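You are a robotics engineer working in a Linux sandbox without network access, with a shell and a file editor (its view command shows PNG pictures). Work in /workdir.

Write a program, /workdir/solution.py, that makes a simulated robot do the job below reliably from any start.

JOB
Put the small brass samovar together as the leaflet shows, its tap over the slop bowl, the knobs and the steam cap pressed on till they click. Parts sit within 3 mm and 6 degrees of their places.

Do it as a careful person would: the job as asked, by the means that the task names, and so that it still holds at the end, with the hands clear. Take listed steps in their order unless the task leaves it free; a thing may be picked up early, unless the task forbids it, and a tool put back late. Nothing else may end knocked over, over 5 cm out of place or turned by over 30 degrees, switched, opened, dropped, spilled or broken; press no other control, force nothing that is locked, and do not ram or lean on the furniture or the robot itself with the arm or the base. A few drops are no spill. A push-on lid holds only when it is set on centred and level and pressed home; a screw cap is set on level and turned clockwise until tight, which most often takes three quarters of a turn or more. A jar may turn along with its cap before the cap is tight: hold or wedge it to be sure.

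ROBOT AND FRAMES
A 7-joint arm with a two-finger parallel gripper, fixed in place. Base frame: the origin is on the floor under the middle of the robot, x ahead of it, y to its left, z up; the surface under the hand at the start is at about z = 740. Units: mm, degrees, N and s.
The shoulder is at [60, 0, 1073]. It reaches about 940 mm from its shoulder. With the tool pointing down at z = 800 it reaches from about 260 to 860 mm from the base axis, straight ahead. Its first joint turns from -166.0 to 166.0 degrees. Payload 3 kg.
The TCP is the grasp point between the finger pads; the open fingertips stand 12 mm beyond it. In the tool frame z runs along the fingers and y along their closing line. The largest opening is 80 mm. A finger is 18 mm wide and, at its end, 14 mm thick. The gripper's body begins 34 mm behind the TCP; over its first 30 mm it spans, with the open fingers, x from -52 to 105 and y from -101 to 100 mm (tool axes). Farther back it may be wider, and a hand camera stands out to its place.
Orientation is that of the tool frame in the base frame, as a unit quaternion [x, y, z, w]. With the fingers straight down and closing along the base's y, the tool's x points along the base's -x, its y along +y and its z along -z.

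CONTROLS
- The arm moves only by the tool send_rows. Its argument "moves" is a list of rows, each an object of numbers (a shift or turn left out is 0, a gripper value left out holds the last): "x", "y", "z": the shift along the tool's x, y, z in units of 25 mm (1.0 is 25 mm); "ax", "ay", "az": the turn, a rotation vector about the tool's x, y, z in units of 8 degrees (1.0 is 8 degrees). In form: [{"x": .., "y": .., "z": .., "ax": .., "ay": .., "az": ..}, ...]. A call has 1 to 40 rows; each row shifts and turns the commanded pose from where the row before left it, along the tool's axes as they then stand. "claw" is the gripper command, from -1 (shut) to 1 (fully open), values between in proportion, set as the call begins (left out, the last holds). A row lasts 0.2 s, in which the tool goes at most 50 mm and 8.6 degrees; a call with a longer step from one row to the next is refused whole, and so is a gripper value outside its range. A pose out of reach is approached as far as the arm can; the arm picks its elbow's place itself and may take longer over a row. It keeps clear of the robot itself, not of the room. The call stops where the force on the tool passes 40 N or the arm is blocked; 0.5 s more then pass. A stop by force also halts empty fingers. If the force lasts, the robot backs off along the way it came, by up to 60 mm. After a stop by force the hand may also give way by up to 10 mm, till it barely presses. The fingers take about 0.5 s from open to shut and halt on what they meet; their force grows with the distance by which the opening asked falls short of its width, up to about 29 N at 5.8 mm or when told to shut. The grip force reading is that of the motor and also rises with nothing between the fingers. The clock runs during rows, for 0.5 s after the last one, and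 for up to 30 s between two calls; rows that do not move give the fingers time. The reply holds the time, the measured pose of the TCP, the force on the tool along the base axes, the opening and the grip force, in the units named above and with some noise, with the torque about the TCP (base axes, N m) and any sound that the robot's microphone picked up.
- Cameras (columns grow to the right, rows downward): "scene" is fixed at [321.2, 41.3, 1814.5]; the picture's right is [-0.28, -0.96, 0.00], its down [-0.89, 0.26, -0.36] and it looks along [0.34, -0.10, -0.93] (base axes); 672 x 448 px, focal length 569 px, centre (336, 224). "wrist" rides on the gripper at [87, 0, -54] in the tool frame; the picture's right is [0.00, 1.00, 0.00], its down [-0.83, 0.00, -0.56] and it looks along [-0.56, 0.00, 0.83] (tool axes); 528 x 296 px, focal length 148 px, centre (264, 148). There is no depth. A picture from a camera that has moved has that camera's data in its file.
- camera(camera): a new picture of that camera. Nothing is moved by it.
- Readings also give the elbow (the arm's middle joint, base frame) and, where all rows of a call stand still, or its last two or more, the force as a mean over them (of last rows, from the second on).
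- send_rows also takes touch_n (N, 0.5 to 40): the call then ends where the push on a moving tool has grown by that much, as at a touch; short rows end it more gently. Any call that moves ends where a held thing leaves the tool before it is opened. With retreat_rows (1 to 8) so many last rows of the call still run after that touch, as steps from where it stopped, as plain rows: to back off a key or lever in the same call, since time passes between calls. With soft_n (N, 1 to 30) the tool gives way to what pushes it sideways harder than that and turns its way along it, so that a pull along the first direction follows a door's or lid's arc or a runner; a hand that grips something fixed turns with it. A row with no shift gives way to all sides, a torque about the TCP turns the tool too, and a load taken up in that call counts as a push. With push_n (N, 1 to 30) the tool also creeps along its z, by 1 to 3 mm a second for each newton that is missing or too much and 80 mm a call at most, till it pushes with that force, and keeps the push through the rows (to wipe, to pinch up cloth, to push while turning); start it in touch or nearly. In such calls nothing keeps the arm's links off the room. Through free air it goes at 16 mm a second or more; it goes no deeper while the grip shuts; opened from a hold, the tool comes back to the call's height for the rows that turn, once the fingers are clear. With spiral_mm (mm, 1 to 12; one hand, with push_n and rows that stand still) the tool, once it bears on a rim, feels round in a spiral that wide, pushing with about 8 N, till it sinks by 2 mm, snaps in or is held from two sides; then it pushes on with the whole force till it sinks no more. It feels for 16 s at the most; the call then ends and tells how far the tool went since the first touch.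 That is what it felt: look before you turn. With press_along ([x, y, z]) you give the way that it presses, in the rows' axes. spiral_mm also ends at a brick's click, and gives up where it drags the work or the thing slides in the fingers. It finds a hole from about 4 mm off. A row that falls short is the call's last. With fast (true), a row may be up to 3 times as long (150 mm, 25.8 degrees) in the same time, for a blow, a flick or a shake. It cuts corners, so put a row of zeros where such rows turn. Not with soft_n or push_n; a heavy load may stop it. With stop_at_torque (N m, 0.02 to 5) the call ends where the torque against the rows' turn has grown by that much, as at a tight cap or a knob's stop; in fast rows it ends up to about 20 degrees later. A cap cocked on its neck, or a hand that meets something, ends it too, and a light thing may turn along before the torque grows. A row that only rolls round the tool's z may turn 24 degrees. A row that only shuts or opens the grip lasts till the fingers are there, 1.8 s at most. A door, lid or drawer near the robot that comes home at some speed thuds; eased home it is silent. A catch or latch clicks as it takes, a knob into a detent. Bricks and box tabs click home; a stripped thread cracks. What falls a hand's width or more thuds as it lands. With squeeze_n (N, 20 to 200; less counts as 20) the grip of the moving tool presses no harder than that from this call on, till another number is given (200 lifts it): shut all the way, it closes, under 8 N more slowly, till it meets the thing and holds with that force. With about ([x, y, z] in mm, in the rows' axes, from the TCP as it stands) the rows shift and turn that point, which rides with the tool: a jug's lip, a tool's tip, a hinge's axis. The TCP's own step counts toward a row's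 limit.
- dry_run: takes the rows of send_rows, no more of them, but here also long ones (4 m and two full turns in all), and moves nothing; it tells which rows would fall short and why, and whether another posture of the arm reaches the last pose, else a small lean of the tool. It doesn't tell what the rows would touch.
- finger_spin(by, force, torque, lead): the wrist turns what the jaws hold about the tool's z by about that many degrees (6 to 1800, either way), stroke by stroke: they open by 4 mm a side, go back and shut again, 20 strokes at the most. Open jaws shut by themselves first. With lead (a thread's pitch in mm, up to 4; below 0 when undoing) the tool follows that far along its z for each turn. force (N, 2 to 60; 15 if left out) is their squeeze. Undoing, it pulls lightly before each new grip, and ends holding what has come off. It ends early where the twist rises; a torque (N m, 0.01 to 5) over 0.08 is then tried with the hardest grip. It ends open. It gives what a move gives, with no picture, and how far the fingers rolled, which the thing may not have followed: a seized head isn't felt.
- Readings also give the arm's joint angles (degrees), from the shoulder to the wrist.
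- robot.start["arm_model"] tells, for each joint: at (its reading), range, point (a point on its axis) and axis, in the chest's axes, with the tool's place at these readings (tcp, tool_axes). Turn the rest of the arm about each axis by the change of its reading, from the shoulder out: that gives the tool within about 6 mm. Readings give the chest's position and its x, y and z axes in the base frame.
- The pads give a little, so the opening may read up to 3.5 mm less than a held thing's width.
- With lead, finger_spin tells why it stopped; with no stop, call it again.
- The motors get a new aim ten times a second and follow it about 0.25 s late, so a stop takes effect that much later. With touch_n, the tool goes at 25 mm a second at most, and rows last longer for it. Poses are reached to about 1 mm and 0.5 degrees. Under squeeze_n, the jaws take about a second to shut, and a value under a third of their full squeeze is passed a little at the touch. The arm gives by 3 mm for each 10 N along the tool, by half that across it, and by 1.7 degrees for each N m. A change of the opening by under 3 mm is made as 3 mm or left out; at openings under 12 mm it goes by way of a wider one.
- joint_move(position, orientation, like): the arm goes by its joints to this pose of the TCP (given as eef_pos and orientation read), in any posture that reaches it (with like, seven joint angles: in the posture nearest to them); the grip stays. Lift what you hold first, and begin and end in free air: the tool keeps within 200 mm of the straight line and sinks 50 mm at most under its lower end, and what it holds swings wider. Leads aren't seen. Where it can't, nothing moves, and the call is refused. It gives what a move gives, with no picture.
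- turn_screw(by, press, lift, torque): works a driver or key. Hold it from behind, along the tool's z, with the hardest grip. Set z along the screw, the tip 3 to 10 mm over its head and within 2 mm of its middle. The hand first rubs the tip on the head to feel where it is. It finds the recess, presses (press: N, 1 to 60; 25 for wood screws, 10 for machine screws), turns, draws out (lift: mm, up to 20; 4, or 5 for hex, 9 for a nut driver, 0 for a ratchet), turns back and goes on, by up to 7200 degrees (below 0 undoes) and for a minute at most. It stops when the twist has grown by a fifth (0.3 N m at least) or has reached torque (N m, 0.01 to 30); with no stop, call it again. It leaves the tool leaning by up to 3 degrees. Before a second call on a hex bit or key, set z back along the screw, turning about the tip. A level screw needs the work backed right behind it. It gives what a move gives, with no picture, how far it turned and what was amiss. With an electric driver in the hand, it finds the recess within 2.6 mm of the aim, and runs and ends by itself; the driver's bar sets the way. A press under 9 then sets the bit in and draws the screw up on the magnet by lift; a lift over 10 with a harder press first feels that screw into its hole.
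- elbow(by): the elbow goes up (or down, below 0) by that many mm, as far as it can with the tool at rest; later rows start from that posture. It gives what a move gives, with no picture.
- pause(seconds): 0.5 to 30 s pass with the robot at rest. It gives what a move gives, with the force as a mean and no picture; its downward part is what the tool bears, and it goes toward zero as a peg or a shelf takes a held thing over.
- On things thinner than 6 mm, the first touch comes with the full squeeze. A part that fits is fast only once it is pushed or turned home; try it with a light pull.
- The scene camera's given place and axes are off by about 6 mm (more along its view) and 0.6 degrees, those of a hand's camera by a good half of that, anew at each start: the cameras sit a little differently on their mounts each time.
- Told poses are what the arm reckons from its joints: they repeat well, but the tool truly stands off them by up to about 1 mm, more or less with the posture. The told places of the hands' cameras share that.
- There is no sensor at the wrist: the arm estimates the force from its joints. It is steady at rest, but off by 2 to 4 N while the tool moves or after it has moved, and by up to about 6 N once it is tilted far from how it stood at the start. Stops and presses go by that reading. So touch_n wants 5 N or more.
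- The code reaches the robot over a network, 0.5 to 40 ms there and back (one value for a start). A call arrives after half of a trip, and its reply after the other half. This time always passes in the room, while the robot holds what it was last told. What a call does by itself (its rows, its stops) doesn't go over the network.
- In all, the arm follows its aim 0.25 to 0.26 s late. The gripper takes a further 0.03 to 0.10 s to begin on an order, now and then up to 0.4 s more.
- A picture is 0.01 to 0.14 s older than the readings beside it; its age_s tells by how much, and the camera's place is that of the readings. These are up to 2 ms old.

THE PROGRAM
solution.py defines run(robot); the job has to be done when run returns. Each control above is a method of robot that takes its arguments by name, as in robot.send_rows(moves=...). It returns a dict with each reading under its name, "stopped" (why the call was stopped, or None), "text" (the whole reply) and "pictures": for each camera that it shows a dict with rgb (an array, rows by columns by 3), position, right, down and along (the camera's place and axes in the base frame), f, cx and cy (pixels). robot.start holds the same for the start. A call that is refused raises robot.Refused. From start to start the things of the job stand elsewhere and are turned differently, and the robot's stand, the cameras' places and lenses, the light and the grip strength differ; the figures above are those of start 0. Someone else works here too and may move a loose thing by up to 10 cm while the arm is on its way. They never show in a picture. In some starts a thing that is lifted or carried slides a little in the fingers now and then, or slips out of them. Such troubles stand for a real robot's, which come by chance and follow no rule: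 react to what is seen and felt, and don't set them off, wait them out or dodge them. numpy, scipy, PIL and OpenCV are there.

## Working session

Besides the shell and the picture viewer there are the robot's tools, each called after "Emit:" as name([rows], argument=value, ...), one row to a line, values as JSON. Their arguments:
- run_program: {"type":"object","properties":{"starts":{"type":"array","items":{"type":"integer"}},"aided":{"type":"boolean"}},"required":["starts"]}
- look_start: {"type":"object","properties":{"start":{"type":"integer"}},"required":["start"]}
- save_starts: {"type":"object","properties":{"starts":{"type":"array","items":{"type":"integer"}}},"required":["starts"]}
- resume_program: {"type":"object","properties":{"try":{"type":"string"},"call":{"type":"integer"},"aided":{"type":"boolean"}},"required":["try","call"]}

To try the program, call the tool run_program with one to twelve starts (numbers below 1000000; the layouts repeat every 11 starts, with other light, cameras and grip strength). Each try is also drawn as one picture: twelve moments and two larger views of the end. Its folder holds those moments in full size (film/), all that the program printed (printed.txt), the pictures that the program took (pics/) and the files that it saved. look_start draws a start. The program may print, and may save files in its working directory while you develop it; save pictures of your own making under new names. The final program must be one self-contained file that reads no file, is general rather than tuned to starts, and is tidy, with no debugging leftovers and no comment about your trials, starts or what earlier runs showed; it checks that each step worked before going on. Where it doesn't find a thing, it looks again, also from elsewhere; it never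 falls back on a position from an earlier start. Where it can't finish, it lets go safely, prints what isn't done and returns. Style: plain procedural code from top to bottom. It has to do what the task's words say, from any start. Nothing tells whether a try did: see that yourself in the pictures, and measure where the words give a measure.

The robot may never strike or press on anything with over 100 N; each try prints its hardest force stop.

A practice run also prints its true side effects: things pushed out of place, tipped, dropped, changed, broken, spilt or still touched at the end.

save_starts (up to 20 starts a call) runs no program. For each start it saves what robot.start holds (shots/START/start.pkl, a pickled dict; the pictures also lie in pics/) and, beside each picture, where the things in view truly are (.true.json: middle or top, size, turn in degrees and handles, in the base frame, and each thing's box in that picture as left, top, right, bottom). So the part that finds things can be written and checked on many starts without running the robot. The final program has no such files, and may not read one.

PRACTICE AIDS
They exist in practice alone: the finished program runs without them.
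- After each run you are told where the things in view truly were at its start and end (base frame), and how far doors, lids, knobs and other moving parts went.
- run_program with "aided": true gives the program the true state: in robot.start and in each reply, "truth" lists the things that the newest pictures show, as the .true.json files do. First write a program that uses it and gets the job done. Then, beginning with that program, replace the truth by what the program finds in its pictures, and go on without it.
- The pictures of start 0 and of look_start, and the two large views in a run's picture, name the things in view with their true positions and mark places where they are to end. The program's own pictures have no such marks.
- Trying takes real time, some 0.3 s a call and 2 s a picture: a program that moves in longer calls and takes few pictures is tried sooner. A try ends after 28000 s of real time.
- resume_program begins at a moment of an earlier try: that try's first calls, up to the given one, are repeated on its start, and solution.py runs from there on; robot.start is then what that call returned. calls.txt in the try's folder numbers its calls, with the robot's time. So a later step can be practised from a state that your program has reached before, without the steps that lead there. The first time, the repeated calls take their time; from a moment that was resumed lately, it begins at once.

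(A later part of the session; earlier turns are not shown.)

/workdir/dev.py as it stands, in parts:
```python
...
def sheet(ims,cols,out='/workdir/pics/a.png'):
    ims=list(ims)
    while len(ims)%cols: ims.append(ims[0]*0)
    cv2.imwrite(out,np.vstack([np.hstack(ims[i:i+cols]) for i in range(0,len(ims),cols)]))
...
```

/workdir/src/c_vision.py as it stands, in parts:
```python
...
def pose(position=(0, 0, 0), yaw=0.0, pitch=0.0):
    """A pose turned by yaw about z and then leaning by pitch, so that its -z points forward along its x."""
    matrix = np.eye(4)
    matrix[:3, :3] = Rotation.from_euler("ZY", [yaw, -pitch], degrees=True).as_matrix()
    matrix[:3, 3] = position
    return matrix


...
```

```bash
cd /workdir; cat src/a_head.py src/b_models.py src/c_vision.py
```

```text
"""Assemble the small brass samovar in the order of its leaflet.

Every part is modelled as a few solids of revolution. The models are fitted to the edges in the
pictures: to find a part, to see how it lies in the fingers, and to check that it sits in its place.
Poses are 4 x 4 matrices in the base frame; lengths are in mm, angles in degrees.
"""
import cv2
import numpy as np
from scipy.spatial.transform import Rotation

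# ---------------------------------------------------------------- the parts
# A part's frame has its origin under its axis and z up; in the finished samovar its x points to the back.

TABLE = 740.0
BOWL_RING = (-102.8, 0.0)
TAP = (-83.7, 0.0)
PINS = ((0.0, 40.5), (0.0, -40.5))
VENT = (40.5, 0.0)


def solid(colour, profile, origin=(0, 0, 0), axis=(0, 0, 1), arc=(0, 360)):
    """A solid of revolution from its section, a list of (radius, height) running anticlockwise."""
    section = np.array(profile, float)
    frame = np.eye(4)
    frame[:3, :3] = Rotation.align_vectors([axis], [(0, 0, 1)])[0].as_matrix()
    frame[:3, 3] = origin
    filled = np.zeros((int(section[:, 1].max() * 4) + 8, int(section[:, 0].max() * 4) + 8), np.uint8)
    widened = np.where(section[:, :1] > 0, section, section - (2, 0))
    cv2.fillPoly(filled, [np.round((widened * 4 + (0, 3)) * 16).astype(np.int32)], 1, shift=4)
    filled = cv2.erode(filled, np.ones((5, 5), np.uint8)).astype(bool)
    return {"colour": colour, "section": section, "frame": frame, "filled": filled, "arc": arc}


def rod(colour, start, end, radius):
    axis = np.subtract(end, start)
    length = np.linalg.norm(axis)
    return solid(colour, [(0, 0), (radius, 0), (radius, length), (0, length)], start, axis / length)


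def bent_rod(colour, points, radius):
    return [rod(colour, a, b, radius) for a, b in zip(points, points[1:])]


MODELS = {
    "stand": [
        solid("brass", [(0, 0), (70, 0), (70, 6.5), (66, 4.5), (0, 4.5)], arc=(-141, 141)),
        solid("brass", [(0, 0), (45.2, 0), (45.2, 8.7), (23.8, 16.3), (23.2, 26.3), (18.8, 25.3), (18.8, 17.5), (0, 17.5)]),
        solid("brass", [(0, 0), (40, 0), (40, 6.5), (36, 4.5), (0, 4.5)], (*BOWL_RING, 0), arc=(90, 270)),
        solid("brass", [(21.1, 1), (24.1, 1), (24.1, 7.5), (21.1, 7.5)], (*BOWL_RING, 0)),
        rod("brass", (-57, 40.7, 4.7), (-102, 38.7, 4.7), 1.3), rod("brass", (-57, -40.7, 4.7), (-102, -38.7, 4.7), 1.3)],
    "slop bowl": [solid("brass", [(0, 0), (20, 0), (20.5, 7), (29, 25), (29, 27), (26, 27), (17, 4), (0, 4)])],
    "ash cup": [solid("dark", [(0, 0), (17, 0), (18, 1.5), (18, 22), (15, 22), (15, 3), (0, 3)])],
    "collar": [solid("brass", [(24.5, 0), (29.3, 0), (28.6, 5), (28.6, 42), (29.5, 42), (29.5, 44), (25.5, 44),
                               (25.5, 29), (20, 29), (20, 26), (24.5, 24)])],
    "grate": [solid("dark", [(0, 0), (24.3, 0), (24.3, 4), (6, 4), (6, 21), (4, 23), (0, 23)])],
    "body": [
        solid("brass", [(16, 0), (24.7, 0), (24.7, 9.5), (33, 12), (42, 17), (49.4, 23.8), (54.3, 34), (56.4, 45),
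                        (57.2, 56), (57, 68), (56.6, 79), (54.2, 92), (54.9, 96), (50.4, 96), (50.4, 80), (53.5, 56),
                        (52, 40), (48, 29), (41, 21), (32, 16), (23, 14), (22, 23), (20, 23), (20, 12), (15.5, 12)]),
        solid("brass", [(0, 16), (9, 21), (10.3, 47.2), (6.8, 47.2), (6, 26), (0, 26)], (*TAP, 0)),
        rod("brass", (-50, 0, 30), (-78, 0, 30), 5),
        *bent_rod("brass", [(-92, 0, 30), (-101, 0, 29.5), (-104.5, 0, 24), (-104.5, 0, 9.5)], 4),
        rod("dark", (-23, 77.3, 84.8), (23, 77.3, 84.8), 5.8), rod("dark", (-23, -77.3, 84.8), (23, -77.3, 84.8), 5.8)],
    "tube": [solid("copper", [(16, 0), (19, 0), (19, 137), (16, 137)])],
    "key": [
        solid("brass", [(0, 0), (4.3, 0), (5.5, 2), (5.5, 20), (9, 20), (9, 23), (5, 25), (0, 25)]),
        rod("brass", (-3, 0, 38.3), (3, 0, 38.3), 13.7)],
    "ring": [solid("brass", [(47, 0), (49.7, 1), (49.7, 7), (55.5, 7), (55.5, 9), (53.3, 9), (53.3, 17), (49.3, 17),
                             (49.3, 9), (47, 9)])],
    "lid": [
        solid("brass", [(45, 0), (48.7, 1), (48.7, 7), (54.8, 7), (54.6, 8.7), (51.6, 12), (28, 12.8), (23.6, 14.6),
                        (23.6, 26.2), (19.6, 26.2), (19.8, 7), (45, 7)]),
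        rod("brass", (*PINS[0], 10), (*PINS[0], 21), 2.8), rod("brass", (*PINS[1], 10), (*PINS[1], 21), 2.8),
        solid("brass", [(2, 10), (3.6, 10), (3.6, 19), (2, 19)], (*VENT, 0))],
    "knob": [solid("dark", [(3.7, 0), (8, 0), (7.3, 5), (9.3, 13), (9.2, 18), (6.5, 22), (0, 22), (0, 12), (3.7, 12)])],
    "steam cap": [solid("brass", [(5, 0), (7.8, 0), (7.8, 13.3), (3, 17), (0, 17), (0, 11), (5, 11)])],
    "crown": [solid("brass", [(19.7, 0), (22.8, 0), (22.8, 19.5), (30, 25.5), (30, 40), (26, 40), (26, 29),
                              (19.7, 29)])],
    "teapot": [
        solid("white", [(0, 0), (24.5, 0), (24.5, 10), (31, 16), (35, 22), (36, 28), (35, 34), (32, 41), (26, 46),
                        (23.5, 47.5), (23.5, 56), (19.5, 56), (19.5, 46), (32, 30), (22, 12), (0, 12)]),
        *bent_rod("white", [(0, 32, 24), (0, 45, 29), (0, 50, 44), (0, 57, 51)], 4),
        *bent_rod("white", [(0, -30, 42), (0, -50, 44), (0, -58, 37), (0, -58, 29), (0, -52, 23), (0, -32, 20)], 4)],
    "sieve": [solid("white", [(0, 0), (15, 0), (17.2, 4), (18.5, 29), (23, 29), (23, 40), (17.5, 40), (15, 4), (0, 4)])],
    "china lid": [
        solid("white", [(0, 0), (15.5, 0), (16.5, 2), (16.5, 7), (23, 7), (23, 9), (17, 13), (6, 14.5), (0, 14.5)]),
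        solid("red", [(0, 12), (5.5, 12), (7, 19), (7, 25), (4, 28), (0, 28)])],
}

# ---------------------------------------------------------------- poses and pictures

def pose(position=(0, 0, 0), yaw=0.0, pitch=0.0):
    """A pose turned by yaw about z and then leaning by pitch, so that its -z points forward along its x."""
    matrix = np.eye(4)
    matrix[:3, :3] = Rotation.from_euler("ZY", [yaw, -pitch], degrees=True).as_matrix()
    matrix[:3, 3] = position
    return matrix


def twist(step):
    """The small motion given by three shifts and a rotation vector."""
    matrix = np.eye(4)
    matrix[:3, :3] = Rotation.from_rotvec(step[3:], degrees=True).as_matrix()
    matrix[:3, 3] = step[:3]
    return matrix


def inverse(matrix):
    return np.linalg.inv(matrix)


def carry(matrix, points):
    return np.asarray(points, float) @ matrix[:3, :3].T + matrix[:3, 3]


def yaw_of(matrix):
    return np.degrees(np.arctan2(-matrix[0, 1], matrix[1, 1]))


def tilt_of(matrix):
    return np.degrees(np.arccos(np.clip(matrix[2, 2], -1, 1)))


def wrapped(angle, period=360.0):
    return (angle + period / 2) % period - period / 2


def prepare(picture, correction, hand=None, opening=0.0):
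    """A picture with its corrected camera pose and its colour gradients at twice the resolution."""
    told = np.eye(4)
    told[:3] = np.array([picture[key] for key in ("right", "down", "along", "position")]).T
    told[:3, :3] = Rotation.from_matrix(told[:3, :3]).as_matrix()
    rgb = np.asarray(picture["rgb"], np.float32) / 255
    gain = np.clip(0.36 / np.median(rgb[..., 1]), 0.7, 2.0)
    rough = np.log(cv2.GaussianBlur(rgb, (0, 0), 0.6) * gain + 0.12)
    channels = np.dstack([rough.mean(axis=2), 2.5 * (rough[..., 0] - rough[..., 1]), 1.6 * (rough[..., 2] - rough[..., 1])])
    fine = cv2.resize(channels.astype(np.float32), None, fx=2, fy=2, interpolation=cv2.INTER_CUBIC)
    gx, gy = cv2.Scharr(fine, -1, 1, 0, scale=1 / 16), cv2.Scharr(fine, -1, 0, 1, scale=1 / 16)
    tensor = np.dstack([(gx * gx - gy * gy).sum(axis=2), 2 * (gx * gy).sum(axis=2)])
    return {"told": told, "camera": told @ correction, "f": picture["f"], "rgb": rgb, "tensor": tensor,
            "centre": np.array([picture["cx"], picture["cy"]]) - 0.5, "hand": hand, "opening": opening}


def project(view, points):
    local = carry(inverse(view["camera"]), points)
    return view["centre"] + view["f"] * local[..., :2] / np.maximum(local[..., 2:], 1.0)


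def onto_plane(view, pixels, height):
    """Where the rays through these pixels meet a level plane."""
    flat = (np.asarray(pixels, float) - view["centre"]) / view["f"]
    rays = np.concatenate([flat, np.ones_like(flat[..., :1])], axis=-1) @ view["camera"][:3, :3].T
    eye = view["camera"][:3, 3]
    return eye + rays * (height - eye[2]) / np.minimum(rays[..., 2:], -1e-3)


def in_frame(view, pixels, margin=3):
    size = np.array(view["rgb"].shape[1::-1])
    return ((pixels > margin) & (pixels < size - 1 - margin)).all(axis=-1)


def sample(image, pixels):
    """Interpolated image values at an array of pixel positions of shape (rows, columns, 2)."""
    return cv2.remap(image, pixels.astype(np.float32), None, cv2.INTER_LINEAR)


def edge_strength(view, pixels, normals):
    """The colour change per pixel across the given normals, less the change along them."""
    tensor = sample(view["tensor"], pixels * 2 + 0.5)
    nx, ny = normals[..., 0], normals[..., 1]
    return np.sqrt(np.maximum(tensor[..., 0] * (nx * nx - ny * ny) + tensor[..., 1] * 2 * nx * ny, 0))


# ---------------------------------------------------------------- what a model shows to a camera

def solid_edges(piece, eye, spacing):
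    """Points along a solid's creases and outlines as seen from eye, with their tangents and outline flags."""
    section = piece["section"]
    eye = carry(inverse(piece["frame"]), eye)
    reach, bearing = np.hypot(eye[0], eye[1]), np.arctan2(eye[1], eye[0])
    sides = np.roll(section, -1, axis=0) - section
    lengths = np.linalg.norm(sides, axis=1)
    normals = np.stack([sides[:, 1], -sides[:, 0]], axis=1) / lengths[:, None]
    start, end = np.radians(piece["arc"])
    rows = []
    for i, (r, z) in enumerate(section):
        if r > 0:
            count = int(np.clip(r * (end - start) / spacing, 12, 120))
            a = start + (np.arange(count) + 0.5) * (end - start) / count
            facing = [n[0] * (reach * np.cos(a - bearing) - r) + n[1] * (eye[2] - z) > 0 for n in normals[[i - 1, i]]]
            outline = facing[0] != facing[1]
            keep = outline | (facing[0] & (normals[i - 1] @ normals[i] < 0.8))
            rows.append(np.stack([r * np.cos(a), r * np.sin(a), z + 0 * a, -np.sin(a), np.cos(a), 0 * a, outline], 1)[keep])
        along = normals[i, 0] * reach
        offset = normals[i, 0] * r + normals[i, 1] * (z - eye[2])
        if abs(offset) < abs(along) and r + section[(i + 1) % len(section), 0] > 0 and end - start > 6:
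            count = max(1, round(lengths[i] / spacing))
            rr, zz = (section[i] + sides[i] * ((np.arange(count) + 0.5) / count)[:, None]).T
            dr, dz = sides[i] / lengths[i]
            for a in bearing + np.arccos(offset / along) * np.array([-1, 1]):
                rest = np.tile([dr * np.cos(a), dr * np.sin(a), dz, 1], (count, 1))
                rows.append(np.column_stack([rr * np.cos(a), rr * np.sin(a), zz, rest]))
    rows = np.vstack(rows)
    return carry(piece["frame"], rows[:, :3]), rows[:, 3:6] @ piece["frame"][:3, :3].T, rows[:, 6] > 0


def hidden(view, points, things):
    """Which points the given (name, pose) pairs or the gripper hide from the camera."""
    rays = view["camera"][:3, 3] - points
    distances = np.linalg.norm(rays, axis=1, keepdims=True)
    rays = rays / distances
    covered = np.zeros(len(points), bool)
    for name, where in things:
        for piece in MODELS[name]:
            into = inverse(where @ piece["frame"])
            origins, directions = carry(into, points), rays @ into[:3, :3].T
            radius, height = piece["section"].max(axis=0)
            middle = (np.array([0, 0, height / 2]) - origins)
            nearest = (middle * directions).sum(axis=1)
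            half = np.sqrt(np.maximum(radius ** 2 + height ** 2 / 4 - (middle ** 2).sum(axis=1) + nearest ** 2, 0))
            test = np.flatnonzero((half > 0) & (nearest + half > 0) & ~covered)
            first, last = np.maximum(nearest - half, 0.3)[test, None], (nearest + half)[test, None]
            steps = first + (last - first) * np.linspace(0, 1, int(np.hypot(2 * radius, height) / 1.5) + 4)
            x, y, z = (origins[test, k, None] + steps * directions[test, k, None] for k in range(3))
            rows = np.clip(z * 4 + 3.5, 0, piece["filled"].shape[0] - 1).astype(int)
            columns = np.minimum(np.hypot(x, y) * 4 + 0.5, piece["filled"].shape[1] - 1).astype(int)
            covered[test] = piece["filled"][rows, columns].any(axis=1)
    if view["hand"] is not None:
        into = inverse(view["hand"])
        eye, ends = carry(into, view["camera"][:3, 3]), carry(into, points)
        for plane in (-10.0, -5.0, 0.0, 5.0, 10.0):
            share = (plane - eye[0]) / np.where(abs(ends[:, 0] - eye[0]) > 1e-6, ends[:, 0] - eye[0], 1e-6)
            _, y, z = (eye + share[:, None] * (ends - eye)).T
            beyond = abs(y) - view["opening"] / 2
            flare = np.clip((z - 8) * 0.7, 0, 13)
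            finger = (z > -10.5) & (beyond > np.minimum(flare, 3) - 1.0) & (beyond < 14.5 + flare)
            covered |= (share > 0) & (share < 1.03) & (finger | ((z > 31) & (abs(y) < 105)))
    return covered


def visible_edges(view, name, where, others=(), spacing=None):
    """A model's edge points that the camera sees: points and tangents in its own frame, and outline flags."""
    eye = view["camera"][:3, 3]
    spacing = spacing or 1.5 * np.linalg.norm(eye - where[:3, 3]) / view["f"]
    found = [solid_edges(piece, carry(inverse(where), eye), spacing) for piece in MODELS[name]]
    points, tangents, outline = (np.concatenate(column) for column in zip(*found))
    placed = carry(where, points)
    keep = in_frame(view, project(view, placed))
    keep[keep] = ~hidden(view, placed[keep], [(name, where), *others])
    return points[keep], tangents[keep], outline[keep]


def pixels_and_normals(view, where, points, tangents):
    pixels = project(view, carry(where, points))
    along = project(view, carry(where, points + 0.1 * tangents)) - pixels
    along /= np.linalg.norm(along, axis=1, keepdims=True) + 1e-9
    return pixels, along[:, ::-1] * (1, -1)


def nearest_edges(view, pixels, normals, reach):
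    """How far along its normal the nearest picture edge lies from each pixel, and that edge's strength."""
    offsets = np.arange(-reach - 0.25, reach + 0.3, 0.25)
    profile = edge_strength(view, pixels[:, None] + offsets[:, None] * normals[:, None], normals[:, None])
    before, middle, after = profile[:, :-2], profile[:, 1:-1], profile[:, 2:]
    merit = ((middle > before) & (middle >= after)) * np.sqrt(middle) * np.exp(-(offsets[1:-1] / reach) ** 2 * 1.5)
    rows, best = np.arange(len(pixels)), merit.argmax(axis=1)
    a, b, c = before[rows, best], middle[rows, best], after[rows, best]
    shift = offsets[best + 1] + 0.125 * (a - c) / np.minimum(a - 2 * b + c, -1e-9)
    found = merit[rows, best] > 0
    return np.where(found, shift, 0), np.where(found, b, 0)


def clarity(strength):
    """An edge's strength on a scale from 0 (grain) to 1 (plain to see)."""
    return strength ** 2 / (strength ** 2 + 0.05 ** 2)
```

```bash
cd /workdir; cat src/d_fit.py src/e_motion.py; cat devtail.py dev.py
```

```text
# ---------------------------------------------------------------- fitting a model to pictures

def edge_scores(view, poses, points, tangents):
    """How well the edge points match the picture for each of many poses that lie close together."""
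    _, normals = pixels_and_normals(view, poses[len(poses) // 2], points, tangents)
    pixels = project(view, np.einsum("kij,nj->kni", poses[:, :3, :3], points) + poses[:, None, :3, 3])
    return np.sqrt(np.minimum(edge_strength(view, pixels, normals), 0.25)).mean(axis=1)


def search(view, name, where, span, turns=(0,), others=(), axes=((1, 0, 0), (0, 1, 0))):
    """The best pose on a grid of shifts along two axes, for each of some turns about the part's own axis."""
    pixel = np.linalg.norm(view["camera"][:3, 3] - where[:3, 3]) / view["f"]
    count = int(span / pixel / 0.8) + 1
    grid = np.mgrid[-count:count + 1, -count:count + 1].reshape(2, -1).T * span / count
    best = (0.0, where)
    for turn in turns:
        turned = where @ pose(yaw=turn)
        points, tangents, _ = visible_edges(view, name, turned, others)
        if len(points) < 8:
            continue
        every = len(points) // 350 + 1
        poses = np.repeat(turned[None], len(grid), axis=0)
        poses[:, :3, 3] += grid @ np.array(axes, float)
        scores = edge_scores(view, poses, points[::every], tangents[::every])
        if scores.max() > best[0]:
            best = (scores.max(), poses[scores.argmax()])
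    return best[1]


def edge_equations(view, where, points, tangents, reach):
    """Each point's distance to its picture edge, that match's weight, and the distance's slope per mm of motion."""
    pixels, normals = pixels_and_normals(view, where, points, tangents)
    shift, strength = nearest_edges(view, pixels, normals, reach)
    local = carry(inverse(view["camera"]) @ where, points)
    slope = np.column_stack([normals, -(normals * local[:, :2]).sum(axis=1) / local[:, 2]]) * view["f"] / local[:, 2:]
    weight = clarity(strength) / (1 + (shift / (0.3 * reach)) ** 2) ** 2
    return shift, weight, slope @ view["camera"][:3, :3].T


def motion_slopes(slope, placed, frame):
    """Turn slopes per mm in the base frame into slopes per shift along, and degree about, the axes of a frame."""
    slope = slope @ frame[:3, :3]
    return np.hstack([slope, np.radians(np.cross(carry(inverse(frame), placed), slope))])


def refine(views, name, where, freedom, others=(), pivot=None, reaches=(2.5, 2, 1.5, 1.5, 1.25)):
    """Pull a pose onto the picture edges. Freedom is how far it may well be off: three shifts and three turns,
    in the part's own frame or in the pivot's. Gives the pose and the share of edge points that found their edge."""
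    freedom, total = np.array(freedom, float), np.zeros(6)
    pivot = where if pivot is None else pivot
    first, match = where, 0.0
    for number, reach in enumerate(reaches):
        if number in (0, 2):
            seen = [(view, *visible_edges(view, name, where, others)[:2]) for view in views]
            seen = [entry for entry in seen if len(entry[1]) >= 8]
        if not seen:
            return where, 0.0
        normal, right, weights = np.eye(6), -total.copy(), []
        for view, points, tangents in seen:
            shift, weight, slope = edge_equations(view, where, points, tangents, reach)
            rows = motion_slopes(slope, carry(where, points), pivot) * freedom
            normal += rows.T @ (rows * weight[:, None])
            right += rows.T @ (shift * weight)
            weights.append(weight)
        total += np.linalg.solve(normal, right)
        where = pivot @ twist(total * freedom) @ inverse(pivot) @ first
        match = np.concatenate(weights).mean()
    return where, match


# ---------------------------------------------------------------- moving the hand
# The hand's frame is the tool's, turned so that z is up and the camera is behind when the fingers point down.

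TOOL = np.diag([-1.0, 1.0, -1.0, 1.0])
SHOULDER = np.array([60.0, 0.0, 1073.0])
arm = {}


def bearing_of(position):
    return np.degrees(np.arctan2(position[1] - SHOULDER[1], position[0] - SHOULDER[0]))


def note(reply, aim=None):
    """Keep a reply's readings, and the commanded pose that the next rows start from."""
    hand = np.eye(4)
    hand[:3, :3] = Rotation.from_quat(reply["orientation"]).as_matrix()
    hand[:3, 3] = reply["eef_pos"]
    arm.update(reply=reply, hand=hand @ TOOL, opening=reply["grip_width"])
    arrived = aim is not None and not reply["stopped"] and np.linalg.norm(aim[:3, 3] - hand[:3, 3]) < 12
    arm["aim"] = aim if arrived else arm["hand"]
    return arrived


def coordinates(hand):
    """A hand pose as position, lean (a rotation vector) and yaw, with the yaw counted the way the wrist turns."""
    lean = Rotation.align_vectors([hand[:3, 2]], [(0, 0, 1)])[0]
    middle = bearing_of(hand[:3, 3]) + 45
    yaw = yaw_of(lean.inv().as_matrix() @ hand[:3, :3])
    return np.array([*hand[:3, 3], *lean.as_rotvec(degrees=True), middle + wrapped(yaw - middle)])


def rows_along(waypoints, step):
    """Rows that take the commanded pose through the waypoints, by at most step mm each."""
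    rows, last = [], arm["aim"]
    for waypoint in waypoints:
        start, change = coordinates(last), coordinates(waypoint) - coordinates(last)
        turn = np.linalg.norm(change[3:6]) + abs(change[6])
        count = int(max(np.linalg.norm(change[:3]) / step, turn / 8)) + 1
        for share in np.arange(1, count + 1) / count:
            here = start + share * change
            following = twist(here[:6]) @ pose(yaw=here[6])
            delta = TOOL @ inverse(last) @ following @ TOOL
            numbers = [*delta[:3, 3] / 25, *Rotation.from_matrix(delta[:3, :3]).as_rotvec(degrees=True) / 8]
            rows.append(dict(zip(("x", "y", "z", "ax", "ay", "az"), map(float, numbers))))
            last = following
        if waypoint is not waypoints[-1]:
            rows.append({"x": 0.0})
    return rows


def move(robot, *waypoints, step=45.0, **options):
    """Go through the waypoints in straight lines. Tells whether the hand got to the last one."""
    rows = rows_along(waypoints, step)
    for first in range(0, len(rows), 40):
        reply = robot.send_rows(moves=rows[first:first + 40], **options)
        if reply["stopped"]:
            break
    return note(reply, waypoints[-1])


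def claw(width):
    return float(np.clip(width / 40 - 1, -1, 1))


def set_fingers(robot, width, **options):
    note(robot.send_rows(moves=[{"x": 0.0}] * 3, claw=claw(width), **options), arm["aim"])


def raised(matrix, height):
    return pose((0, 0, height)) @ matrix


def look(robot):
    picture = robot.camera(camera="wrist")["pictures"]["wrist"]
    return prepare(picture, arm["mount"], arm["hand"], arm["opening"])

# ---------------------------------------------------------------- development logging
import pickle, time
np.set_printoptions(precision=2, suppress=True, linewidth=170)
LOG = []; TAG = ['']; TRUTH = {}
class Logged:
    def __init__(s, robot): s.r = robot; s.n = 0; s.Refused = robot.Refused; s.start = robot.start; s.keep(robot.start)
    def keep(s, r):
        t = r.get('truth')
        if t:
            t = t['things'] if isinstance(t, dict) else t
            for n in {x['name'] for x in t}: TRUTH[n] = [x for x in t if x['name'] == n]
    def __getattr__(s, name):
        f = getattr(s.r, name)
        def call(**kw):
            r = f(**kw); s.n += 1; s.keep(r)
            if name == 'camera':
                p = dict(r['pictures'][kw['camera']]); p['rgb'] = cv2.imencode('.png', np.asarray(p['rgb'], np.uint8))[1]
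                p.update(cam=kw['camera'], hand=arm['hand'], aim=arm['aim'], opening=arm['opening'], tag=TAG[0], call=s.n, truth=r.get('truth'), mount=arm.get('mount'))
                LOG.append(p)
            elif name != 'dry_run' and (VERBOSE or r['stopped']):
                extra = [l for l in r['text'].split('\n') if not l.startswith(('time', 'eef_pos', 'orientation', 'force', 'wrist_torque', 'grip_width', 'finger_force', 'joint angles', 'elbow', 'chest', 'joints allow', 'stops so far', 'stopped in', 'mean force')) and l.strip()]
                print(f"   [{s.n}] {name[:5]}", {k: v for k, v in kw.items() if k not in ('moves', 'position', 'orientation', 'like')}, 't', r['time'], r['eef_pos'], 'F', r['force'], 'M', r['wrist_torque'], 'w', r['grip_width'], r['finger_force'], 'q', [round(x) for x in r['joint angles']], '|', (r['stopped'] or '')[:90], extra or '')
            return r
        return call
VERBOSE = True
_run = run
def run(robot):
    t = time.process_time()
    try: _run(Logged(robot))
    finally:
        pickle.dump(LOG, open('log.pkl', 'wb')); print('pictures', len(LOG), 'cpu', round(time.process_time() - t))
import pickle,glob,sys,time,json,re
for _f in sorted(glob.glob('/workdir/src/[a-e]_*.py')): exec(compile(open(_f).read(),_f,'exec'))
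FLIP=np.diag([-1.,1,-1,1])
def loadlog(run):
    return pickle.load(open(glob.glob(f'/workdir/runs/{run:03d}_*')[0]+'/log.pkl','rb'))
def oldview(p,corr=np.eye(4)):
    H=np.eye(4); H[:3,:3]=Rotation.from_quat(p['quat']).as_matrix(); H[:3,3]=p['tcp']
    return prepare(p,corr,H@FLIP if p['cam']=='wrist' else None,p['width'])
def overlay(view,things,K=4,half=None,tag='',others=()):
    im=(255*np.clip(view['rgb'][:,:,::-1],0,1)**0.8).astype(np.uint8)
    im=cv2.resize(im,None,fx=K,fy=K,interpolation=cv2.INTER_CUBIC); allp=[]
    for n,T in things:
        P,t,o=visible_edges(view,n,T,[x for x in things if x[1] is not T]+list(others))
        if not len(P): continue
        px=project(view,carry(T,P)); allp.append(px)
        for q,oo in zip((px+.5)*K-.5,o): cv2.circle(im,(int(q[0]*16),int(q[1]*16)),14,(0,0,255) if oo else (255,80,0),-1,cv2.LINE_AA,4)
    if half:
        px=np.vstack(allp) if allp else view['centre'][None]; c=(px.min(0)+px.max(0))/2*K
        im=cv2.getRectSubPix(im,(2*half,2*half),(float(int(c[0])+.5),float(int(c[1])+.5)))
    if view['f']<200: im=im[::-1,::-1].copy()
    cv2.putText(im,tag,(3,14),0,.5,(0,255,255),1)
    return im
def sheet(ims,cols,out='/workdir/pics/a.png'):
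    ims=list(ims)
    while len(ims)%cols: ims.append(ims[0]*0)
    cv2.imwrite(out,np.vstack([np.hstack(ims[i:i+cols]) for i in range(0,len(ims),cols)]))
np.set_printoptions(precision=2,suppress=True,linewidth=170)
def view_of(p,corr=None):
    if 'hand' not in p: return oldview(p,np.eye(4) if corr is None else corr)
    q=dict(p); q['rgb']=cv2.imdecode(p['rgb'],1)
    if p['cam']!='wrist': return prepare(q,np.eye(4))
    return prepare(q,p['mount'] if corr is None else corr,p['hand'],p['opening'])
```

```bash
cd /workdir; cat x0.py x1.py x2.py; cat ba.py t3.py ml.py
```

```text
NAMES={'stand':'samovar stand','slop bowl':'slop bowl','ash cup':'ash cup','collar':'draught collar','grate':'fire grate','body':'samovar body','tube':'fire tube','key':'tap key','ring':'rim ring','lid':'brass lid','crown':'samovar crown','teapot':'flowered teapot','sieve':'leaf sieve','china lid':'china lid','knob':'lid knob','steam cap':'steam cap'}
def true_pose(n,i=0):
    t=TRUTH[NAMES[n]][i]; T=pose((*t['centre'][:2],t['foot_top_z'][0]),t['yaw']+90)
    return T@pose(({'stand':36.3,'body':26}.get(n,0),0,0))
def show(n): print('  truth',[{k:v for k,v in t.items() if k in('centre','yaw','tilt','foot_top_z')} for t in TRUTH.get(NAMES[n],[])])
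def shot(robot,tag):
    TAG[0]=tag; return look(robot)
def P(T): return f'{T[:3,3]} yaw {yaw_of(T):.1f} tilt {tilt_of(T):.1f}'
def up(T,z): return raised(T,z-T[2,3])
def put(robot,n,seat,height,open_,shut,yaw_pick,yaw_place=None,pitch=0,clear=900,over=30,press=None,release=None,where=None,short=0,frame='stand'):
  given=where
  for attempt in range(4):
    where=true_pose(n) if given is None else given
    print('=====',n,P(where))
    gp=lambda: pose(where[:3,3]+(0,0,height),yaw_pick+(yaw_of(where) if yaw_place is None else 0),pitch)
    grip=gp()
    move(robot,up(arm['aim'],max(clear,arm['aim'][2,3])),up(grip,max(clear,grip[2,3]+60)),raised(grip,60),claw=claw(open_)); v0=shot(robot,n+' far')
    for k in range(5):
        move(robot,raised(grip,25),step=20); v=shot(robot,n+' pre')
        if given is not None: break
        w2=true_pose(n)
        if np.linalg.norm(w2[:2,3]-where[:2,3])<2.5: break
        note(robot.pause(seconds=2),arm['aim']); move(robot,raised(grip,90)); shot(robot,n+' again'); where=true_pose(n)
        print('MOVED',P(where)); grip=gp(); move(robot,raised(grip,90))
    w2,q=refine([v],n,where,(1.5,1.5,0,0,0,2*(n in('body','lid','teapot','key'))),reaches=(3,2.5,2,1.5,1.5)); print('  seen',P(w2),round(q,2))
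    if n in('body','lid','ring','teapot'): where=w2; grip=gp()
    move(robot,raised(grip,24),grip,step=5,touch_n=10); set_fingers(robot,shut); shot(robot,n+' grip')
    assert 3<arm['opening']<79
    hold=inverse(arm['hand'])@where
    move(robot,raised(grip,30),step=10); shot(robot,n+' lifted')
    if not 3<arm['opening']<79: print('DROPPED'); continue
    place=FR[frame]@seat
    if yaw_place is not None: place=pose(place[:3,3],yaw_place-yaw_of(grip)+yaw_of(where))
    goal=place@inverse(inverse(grip)@where)
    z=max(clear,goal[2,3]+over)
    ok=move(robot,up(grip,z),up(goal,z),raised(goal,over),step=35); v=shot(robot,n+' over')
    if not 3<arm['opening']<79: print('DROPPED'); TAG[0]='dropped'; robot.camera(camera='scene'); show(n); assert TRUTH[NAMES[n]][0]['tilt']<3; continue
    move(robot,raised(goal,short or -4),step=3,touch_n=8); print('  reached seat z',arm['hand'][2,3]-height,'expected',place[2,3]); shot(robot,n+' down')
    if press:
        for f in press:
            r=robot.send_rows(moves=[{'x':0}]*5,push_n=f); note(r)
            print('  after push',f,'seat z',arm['hand'][2,3]-height); shot(robot,n+' pushed')
            if 'click' in r['text']: break
    set_fingers(robot,release or open_); shot(robot,n+' open')
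    move(robot,raised(arm['aim'],50),step=15); v=shot(robot,n+' done')
    show(n); show('stand')
    if NAMES[n] in TRUTH and n!='knob': assert TRUTH[NAMES[n]][0]['tilt']<4
    return v
FR={}

NAMES={'stand':'samovar stand','slop bowl':'slop bowl','ash cup':'ash cup','collar':'draught collar','grate':'fire grate','body':'samovar body','tube':'fire tube','key':'tap key','ring':'rim ring','lid':'brass lid','crown':'samovar crown','teapot':'flowered teapot','sieve':'leaf sieve','china lid':'china lid','knob':'lid knob','steam cap':'steam cap'}
def true_pose(n,i=0):
    t=TRUTH[NAMES[n]][i]; T=pose((*t['centre'][:2],t['foot_top_z'][0]),t['yaw']+90)
    return T@pose(({'stand':36.3,'body':26}.get(n,0),0,0))
def show(n): print('  truth',[{k:v for k,v in t.items() if k in('centre','yaw','tilt','foot_top_z')} for t in TRUTH.get(NAMES[n],[])])
def shot(robot,tag):
    TAG[0]=tag; return look(robot)
def P(T): return f'{T[:3,3]} yaw {yaw_of(T):.1f} tilt {tilt_of(T):.1f}'
def up(T,z): return raised(T,z-T[2,3])
def put(robot,n,seat,height,open_,shut,yaw_pick,yaw_place=None,pitch=0,clear=900,over=30,press=None,release=None,where=None,short=0,frame='stand'):
  given=where
  for attempt in range(4):
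    where=true_pose(n) if given is None else given
    print('=====',n,P(where))
    gp=lambda: pose(where[:3,3]+(0,0,height),yaw_pick+(yaw_of(where) if yaw_place is None else 0),pitch)
    grip=gp()
    move(robot,up(arm['aim'],max(clear,arm['aim'][2,3])),up(grip,max(clear,grip[2,3]+60)),raised(grip,60),claw=claw(open_)); v0=shot(robot,n+' far')
    for k in range(5):
        move(robot,raised(grip,25),step=20); v=shot(robot,n+' pre')
        if given is not None: break
        w2=true_pose(n)
        if np.linalg.norm(w2[:2,3]-where[:2,3])<2.5: break
        note(robot.pause(seconds=2),arm['aim']); move(robot,raised(grip,90)); shot(robot,n+' again'); where=true_pose(n)
        print('MOVED',P(where)); grip=gp(); move(robot,raised(grip,90))
    w2,q=refine([v],n,where,(1.5,1.5,0,0,0,2*(n in('body','lid','teapot','key'))),reaches=(3,2.5,2,1.5,1.5)); print('  seen',P(w2),round(q,2))
    if n in('body','lid','ring','teapot'): where=w2; grip=gp()
    move(robot,raised(grip,24),grip,step=5,touch_n=10); set_fingers(robot,shut); shot(robot,n+' grip')
    assert 3<arm['opening']<79
    hold=inverse(arm['hand'])@where
    move(robot,raised(grip,30),step=10); shot(robot,n+' lifted')
    if not 3<arm['opening']<79: print('DROPPED'); continue
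    place=FR[frame]@seat
    if yaw_place is not None: place=pose(place[:3,3],yaw_place-yaw_of(grip)+yaw_of(where))
    goal=place@inverse(inverse(grip)@where)
    z=max(clear,goal[2,3]+over)
    ok=move(robot,up(grip,z),up(goal,z),raised(goal,over),step=35); v=shot(robot,n+' over')
    if not 3<arm['opening']<79: print('DROPPED'); TAG[0]='dropped'; robot.camera(camera='scene'); show(n); assert TRUTH[NAMES[n]][0]['tilt']<3; continue
    move(robot,raised(goal,short or -4),step=3,touch_n=8); print('  reached seat z',arm['hand'][2,3]-height,'expected',place[2,3]); shot(robot,n+' down')
    if press:
        for f in press:
            r=robot.send_rows(moves=[{'x':0}]*5,push_n=f); note(r)
            print('  after push',f,'seat z',arm['hand'][2,3]-height); shot(robot,n+' pushed')
            if 'click' in r['text']: break
    set_fingers(robot,release or open_); shot(robot,n+' open')
    move(robot,raised(arm['aim'],50),step=15); v=shot(robot,n+' done')
    show(n); show('stand')
    if NAMES[n] in TRUTH and n!='knob': assert TRUTH[NAMES[n]][0]['tilt']<4
    return v
FR={}
def run(robot):
    note(robot.start); arm['mount']=twist(np.array([3.3,-1.5,4.2,.43,-.55,-.16]))
    FR['stand']=pose((749.2,12.5,740),0)
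    at=lambda x,y,z: pose((x,y,z))
    move(robot,pose((500,0,950)))
    put(robot,'ash cup',at(0,0,16),20,55,0,20,0,clear=830,short=3.5)
    put(robot,'slop bowl',at(*BOWL_RING,4),22,76,0,0,0,clear=830,release=70)
    put(robot,'collar',at(0,0,16.3),38,78,0,20,0,clear=830,release=72,over=35)
    put(robot,'grate',at(0,0,45),19,30,0,30,0,clear=830,release=18)
    v=put(robot,'body',at(0,0,51),91,60,80,0,clear=930)
    FR['body'],q=refine([v],'body',FR['stand']@at(0,0,51),(2,2,2,1,1,2)); print(P(FR['body']),q)
    put(robot,'key',at(*TAP,27.2),43,45,0,0,clear=930,release=38,frame='body')
    put(robot,'tube',at(0,0,12),128,60,0,25,0,pitch=25,clear=1045,over=100,release=50,frame='body')
    TAG[0]='end'; robot.camera(camera='scene')
VERBOSE=False
HEIGHT={'slop bowl':22,'ash cup':22,'collar':38,'grate':19,'body':91,'key':43,'tube':128,'ring':18,'lid':27,'crown':36,'teapot':59,'sieve':42,'china lid':26,'knob':19}
def run(robot):
    global VERBOSE; VERBOSE=False
    note(robot.start); arm['mount']=np.eye(4); shot(robot,'start')
    for x,y in ((560,-280),(560,0),(560,280),(770,280),(780,0),(770,-280)):
        move(robot,pose((x,y,970))); shot(robot,'survey')
    S=true_pose('stand')
    move(robot,pose((S[0,3],S[1,3],960))); shot(robot,'calib')
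    for yaw,h,fwd in ((0,830,0),(0,850,40),(-80,850,0),(-80,900,60),(80,900,60),(80,850,0),(170,850,0),(170,900,70)):
        move(robot,pose((S[0,3],S[1,3],h),yaw)@pose((fwd,0,0))); shot(robot,'calib')
    move(robot,pose((650,0,950)))
    note(robot.joint_move(position=[650.,0,950],orientation=[0.,1,0,0],like=[0,15,0,115,0,50,0]),pose((650,0,950)))
    todo=[(n,i,true_pose(n,i)) for n in HEIGHT for i in range(len(TRUTH.get(NAMES[n],[])))]
    todo.sort(key=lambda e:bearing_of(e[2][:3,3]))
    for n,i,T in todo:
        r=np.hypot(T[0,3]-60,T[1,3])+60; pitch=np.clip((r-845)/3.1,0,32)
        g=pose(T[:3,3]+(0,0,HEIGHT[n]),bearing_of(T[:3,3]),pitch)
        move(robot,up(arm['aim'],max(915,arm['aim'][2,3])),up(g,max(915,g[2,3]+90)),raised(g,90)); shot(robot,n+' far')
        if abs(bearing_of(T[:3,3]))<90 and (T[1,3]<100 or n in('body','tube')):
            move(robot,raised(g,35),step=15); shot(robot,n+' pre')
    move(robot,up(arm['aim'],1000))
from dev import *
import copy
def rebuild(piece,section,frame):
    q=solid(piece['colour'],section,arc=piece['arc']); q['frame']=frame; piece.update(q)
def bundle(insts,corr,geom={},reaches=(3,3,2.5,2,2,1.5,1.5,1.25,1.25),corrsig=(4,4,4,.6,.6,.6),verbose=True):
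    """insts: dict(name,T,free,views=[(view,key)],others). geom: name -> sigma dict"""
    keys=sorted({k for I in insts for v,k in I['views']}); idx={}; sig=[]
    def add(k,s): idx[k]=slice(len(sig),len(sig)+len(s)); sig.extend(s)
    for k in keys: add(('c',k),corrsig if not str(k).startswith('s') else [0]*6); corr.setdefault(k,np.eye(4))
    for i,I in enumerate(insts): add(('i',i),I['free'])
    for n,g in geom.items():
        for j,pc in enumerate(MODELS[n]):
            S=np.full(pc['section'].shape,float(g.get(('s',j),g.get('s',0) if j==0 else 0))); S[pc['section'][:,0]==0,0]=0; 
            if j==0: S[pc['section'][:,1]==0,1]=0
            for (jj,v,c) in g.get('fix',[]):
                if jj==j: S[v,c]=0
            add((n,j,'s'),S.ravel()); add((n,j,'o'),g.get(('o',j),[0]*3))
    sig=np.array(sig,float); tot=np.zeros(len(sig))
    for reach in reaches:
        A=np.eye(len(sig)); b=-tot.copy(); stat=[]
        for i,I in enumerate(insts):
            n,T=I['name'],I['T']; I['q']=[]
            for v,k in I['views']:
                v['camera']=v['told']@corr[k]; eye=v['camera'][:3,3]
                sp=1.5*np.linalg.norm(eye-T[:3,3])/v['f']; ws=[]
                for j,pc in enumerate(MODELS[n]):
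                    P,t,o=solid_edges(pc,carry(inverse(T),eye),sp); W=carry(T,P)
                    keep=in_frame(v,project(v,W))
                    if keep.any(): keep[keep]=~hidden(v,W[keep],[(n,T)]+list(I.get('others',[])))
                    if keep.sum()<2: continue
                    P,t,W=P[keep],t[keep],W[keep]
                    sh,w,sl=edge_equations(v,T,P,t,reach*(2 if I.get('big') else 1)); ws.append(w); w=w*I.get('w',1)
                    J=np.zeros((len(P),len(sig)))
                    J[:,idx[('c',k)]]=-motion_slopes(sl,W,v['camera']); J[:,idx[('i',i)]]=motion_slopes(sl,W,T)
                    if n in geom:
                        F=T@pc['frame']; loc=carry(inverse(F),W); r=np.hypot(loc[:,0],loc[:,1]); sl2=sl@F[:3,:3]
                        dr=(sl2[:,0]*loc[:,0]+sl2[:,1]*loc[:,1])/np.maximum(r,1e-6); dz=sl2[:,2]
                        S=pc['section']; D=np.roll(S,-1,0)-S; q=np.stack([r,loc[:,2]],1)[:,None]-S
                        f=np.clip((q*D).sum(2)/(D*D).sum(1),0,1); e=np.linalg.norm(q-f[...,None]*D,axis=2).argmin(1); f=f[np.arange(len(e)),e]
                        G=np.zeros((len(P),len(S),2)); rr=np.arange(len(P))
                        for ee,ff in ((e,1-f),((e+1)%len(S),f)): G[rr,ee,0]+=ff*dr; G[rr,ee,1]+=ff*dz
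                        J[:,idx[(n,j,'s')]]=G.reshape(len(P),-1); J[:,idx[(n,j,'o')]]=sl@T[:3,:3]
                    J*=sig; A+=J.T@(J*w[:,None]); b+=J.T@(sh*w)
                I['q'].append(np.concatenate(ws).mean() if ws else 0)
        d=np.linalg.solve(A,b); tot+=d; d=d*sig
        for k in keys: corr[k]=corr[k]@twist(d[idx[('c',k)]])
        for i,I in enumerate(insts): I['T']=I['T']@twist(d[idx[('i',i)]])
        for n in geom:
            for j,pc in enumerate(MODELS[n]):
                fr=pc['frame'].copy(); fr[:3,3]+=d[idx[(n,j,'o')]]
                rebuild(pc,np.maximum(pc['section']+d[idx[(n,j,'s')]].reshape(-1,2),0),fr)
    for I in insts:
        for v,k in I['views']: v['camera']=v['told']@corr[k]
    if verbose:
        for k in keys:
            if not str(k).startswith('s'): print('corr',k,corr[k][:3,3],Rotation.from_matrix(corr[k][:3,:3]).as_rotvec(degrees=True))
        for I in insts: print(I['name'],I['T'][:3,3],round(yaw_of(I['T']),2),round(tilt_of(I['T']),1),np.array(I['q']))
        for n in geom:
            for j,pc in enumerate(MODELS[n]):
                if sig[idx[(n,j,'s')]].any() or sig[idx[(n,j,'o')]].any(): print(n,j,pc['frame'][:3,3],' '.join(f'({a:.1f},{b:.1f})' for a,b in pc['section']))
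    return corr
from ba import *
L=loadlog(12); L7=loadlog(7); L11=loadlog(11)
corr=pickle.load(open('corr.pkl','rb'))
V={i:view_of(L[i]) for i in range(len(L))}
S=dict(name='stand',T=pose((749.2,12.5,740),0),free=[2,2,0,0,0,1],views=[(view_of(L7[i]),7) for i in range(12)])
tube=pose((750,13,793))
B=dict(name='lid',T=pose((750.6,12.3,889.6),-1),free=[2,2,1,0,0,2],views=[(V[i],7) for i in range(18,28)],others=[('tube',tube)])
B2=dict(name='lid',T=pose((834.3,-345,740),2),free=[2,2,0,0,0,2],views=[(V[i],7) for i in (11,12,13)]+[(view_of(L7[i]),7) for i in (36,37,38)])
corr=bundle([S,B,B2],corr,reaches=(3,3,2,2))
corr=bundle([S,B,B2],corr,{'lid':{'s':1,('s',1):.7,('s',2):.7,('s',3):.7,('o',1):[2,2,0],('o',2):[2,2,0],('o',3):[2,2,1]}},reaches=[3]*5+[2]*6+[1.5]*6+[1.25]*2)
sheet([overlay(V[i],[('lid',B['T'])],4,260,str(i),[('tube',tube)]) for i in (19,21,23,24,25,27)]+[overlay(V[i],[('lid',B2['T'])],3,260,str(i)) for i in (11,12,13)],3)
import sys,cv2,numpy as np,pickle,re,glob
# usage: ml.py run regex scale cols crop [out]
L=pickle.load(open(glob.glob(f'/workdir/runs/{int(sys.argv[1]):03d}_*')[0]+'/log.pkl','rb')); sc=float(sys.argv[3]); cols=int(sys.argv[4]); crop=[int(x) for x in sys.argv[5].split(',')]
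ims=[]
for i,p in enumerate(L):
    if not re.search(sys.argv[2],f"{i}:{p['tag']}"): continue
    rgb=np.array(p['rgb']); rgb=rgb if rgb.ndim==3 else cv2.imdecode(rgb,1)
    im=rgb[crop[1]:crop[3],crop[0]:crop[2],::-1]
    if p['cam']=='wrist': im=im[::-1,::-1]
    im=(255*(im/255.)**0.75).astype(np.uint8)
    im=cv2.resize(im,(int((crop[2]-crop[0])*sc),int((crop[3]-crop[1])*sc)),interpolation=cv2.INTER_CUBIC)
    cv2.putText(im,f"{i}:{p['tag']}",(3,14),0,.5,(0,255,255),1); ims.append(im)
while len(ims)%cols: ims.append(ims[0]*0)
cv2.imwrite(sys.argv[6] if len(sys.argv)>6 else 'pics/a.png',np.vstack([np.hstack(ims[i:i+cols]) for i in range(0,len(ims),cols)]))
```

View /workdir/start0/pics/000_scene.png

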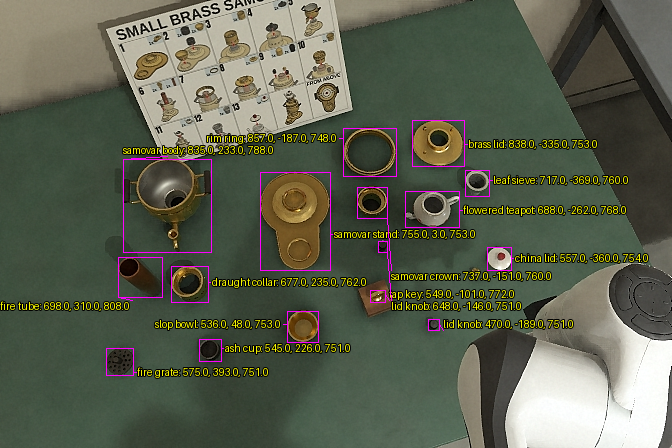

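```bash
cd /workdir; cat >> dev.py <<'EOF'
def load15(s):
    return pickle.load(open(f'/workdir/runs/015_start{s}/log.pkl','rb'))
NAMES={'stand':'samovar stand','slop bowl':'slop bowl','ash cup':'ash cup','collar':'draught collar','grate':'fire grate','body':'samovar body','tube':'fire tube','key':'tap key','ring':'rim ring','lid':'brass lid','crown':'samovar crown','teapot':'flowered teapot','sieve':'leaf sieve','china lid':'china lid','knob':'lid knob','steam cap':'steam cap'}
BACK={v:k for k,v in NAMES.items()}
def things_of(t):
    if not t: return []
    return t['things'] if isinstance(t,dict) else t
def tpose(t):
    n=BACK.get(t['name']); T=pose((*t['centre'][:2],t['foot_top_z'][0]),t['yaw']+90)
    return T@pose(({'stand':36.3,'body':26}.get(n,0),0,0))
def raw(p,g=.8):
    im=cv2.imdecode(p['rgb'],1)[:,:,::-1]
    if p['cam']=='wrist': im=im[::-1,::-1]
    return np.ascontiguousarray((255*(im/255.)**g).astype(np.uint8))
EOF
python3 -c "
from dev import *
L=load15(12)
print([(i,p['tag']) for i,p in enumerate(L)])
print(json.dumps(L[2]['truth'])[:1500])
sheet([cv2.resize(raw(L[i]),None,fx=1.5,fy=1.5,interpolation=cv2.INTER_CUBIC) for i in range(1,7)],2)
"
```

```text
[(0, 'start'), (1, 'survey'), (2, 'survey'), (3, 'survey'), (4, 'survey'), (5, 'survey'), (6, 'survey'), (7, 'calib'), (8, 'calib'), (9, 'calib'), (10, 'calib'), (11, 'calib'), (12, 'calib'), (13, 'calib'), (14, 'calib'), (15, 'calib'), (16, 'china lid far'), (17, 'china lid pre'), (18, 'sieve far'), (19, 'sieve pre'), (20, 'lid far'), (21, 'lid pre'), (22, 'teapot far'), (23, 'teapot pre'), (24, 'knob far'), (25, 'knob pre'), (26, 'ring far'), (27, 'ring pre'), (28, 'crown far'), (29, 'crown pre'), (30, 'key far'), (31, 'key pre'), (32, 'slop bowl far'), (33, 'body far'), (34, 'body pre'), (35, 'ash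 cup far'), (36, 'tube far'), (37, 'tube pre'), (38, 'collar far'), (39, 'grate far')]
[{"name": "samovar stand", "centre": [792.0, 18.0, 753.0], "size": [140.0, 213.0, 26.0], "yaw": -85.0, "tilt": 0, "foot_top_z": [740.0, 766.0]}, {"name": "slop bowl", "centre": [617.0, 101.0, 753.0], "size": [58.0, 56.0, 27.0], "yaw": -71.0, "tilt": 0, "foot_top_z": [740.0, 767.0]}, {"name": "ash cup", "centre": [498.0, 184.0, 751.0], "size": [36.0, 36.0, 22.0], "yaw": -65.0, "tilt": 0, "foot_top_z": [740.0, 762.0]}, {"name": "draught collar", "centre": [481.0, 264.0, 762.0], "size": [59.0, 59.0, 44.0], "yaw": -114.0, "tilt": 0, "foot_top_z": [740.0, 784.0]}, {"name": "fire grate", "centre": [608.0, 349.0, 751.0], "size": [49.0, 49.0, 23.0], "yaw": -123.0, "tilt": 0, "foot_top_z": [740.0, 763.0]}, {"name": "samovar body", "centre": [793.0, 219.0, 788.0], "size": [169.0, 166.0, 96.0], "yaw": -87.0, "tilt": 0, "foot_top_z": [740.0, 836.0]}, {"name": "fire tube", "centre": [733.0, 405.0, 808.0], "size": [38.0, 38.0, 137.0], "yaw": -71.0, "tilt": 0, "foot_top_z": [740.0, 877.0]}, {"name": "tap key", "centre": [505.0, -29.0, 772.0], "size": [28.0, 18.0, 52.0], "yaw": -117.0, "tilt": 0, "foot_top_z": [746.0, 798.0]}, {"name": "rim ring", "centre": [838.0, -194.0, 748.0], "size": [111.0, 111.0, 17.0], "yaw": -81.0, "tilt": 0, "foot_top_z": [740.0, 757.0]}, {"name": "brass lid", "centre": [845.0, -346.0, 753.0], "size": [110.0, 110.0, 26.0], "yaw": -89.0, "tilt": 0, "foot_top_z": [740.0, 766.0]}, {"name": "samovar crown", "centre": [611.0, -96.0, 760.0], "size": [60.0, 60.0, 40.0], "
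```

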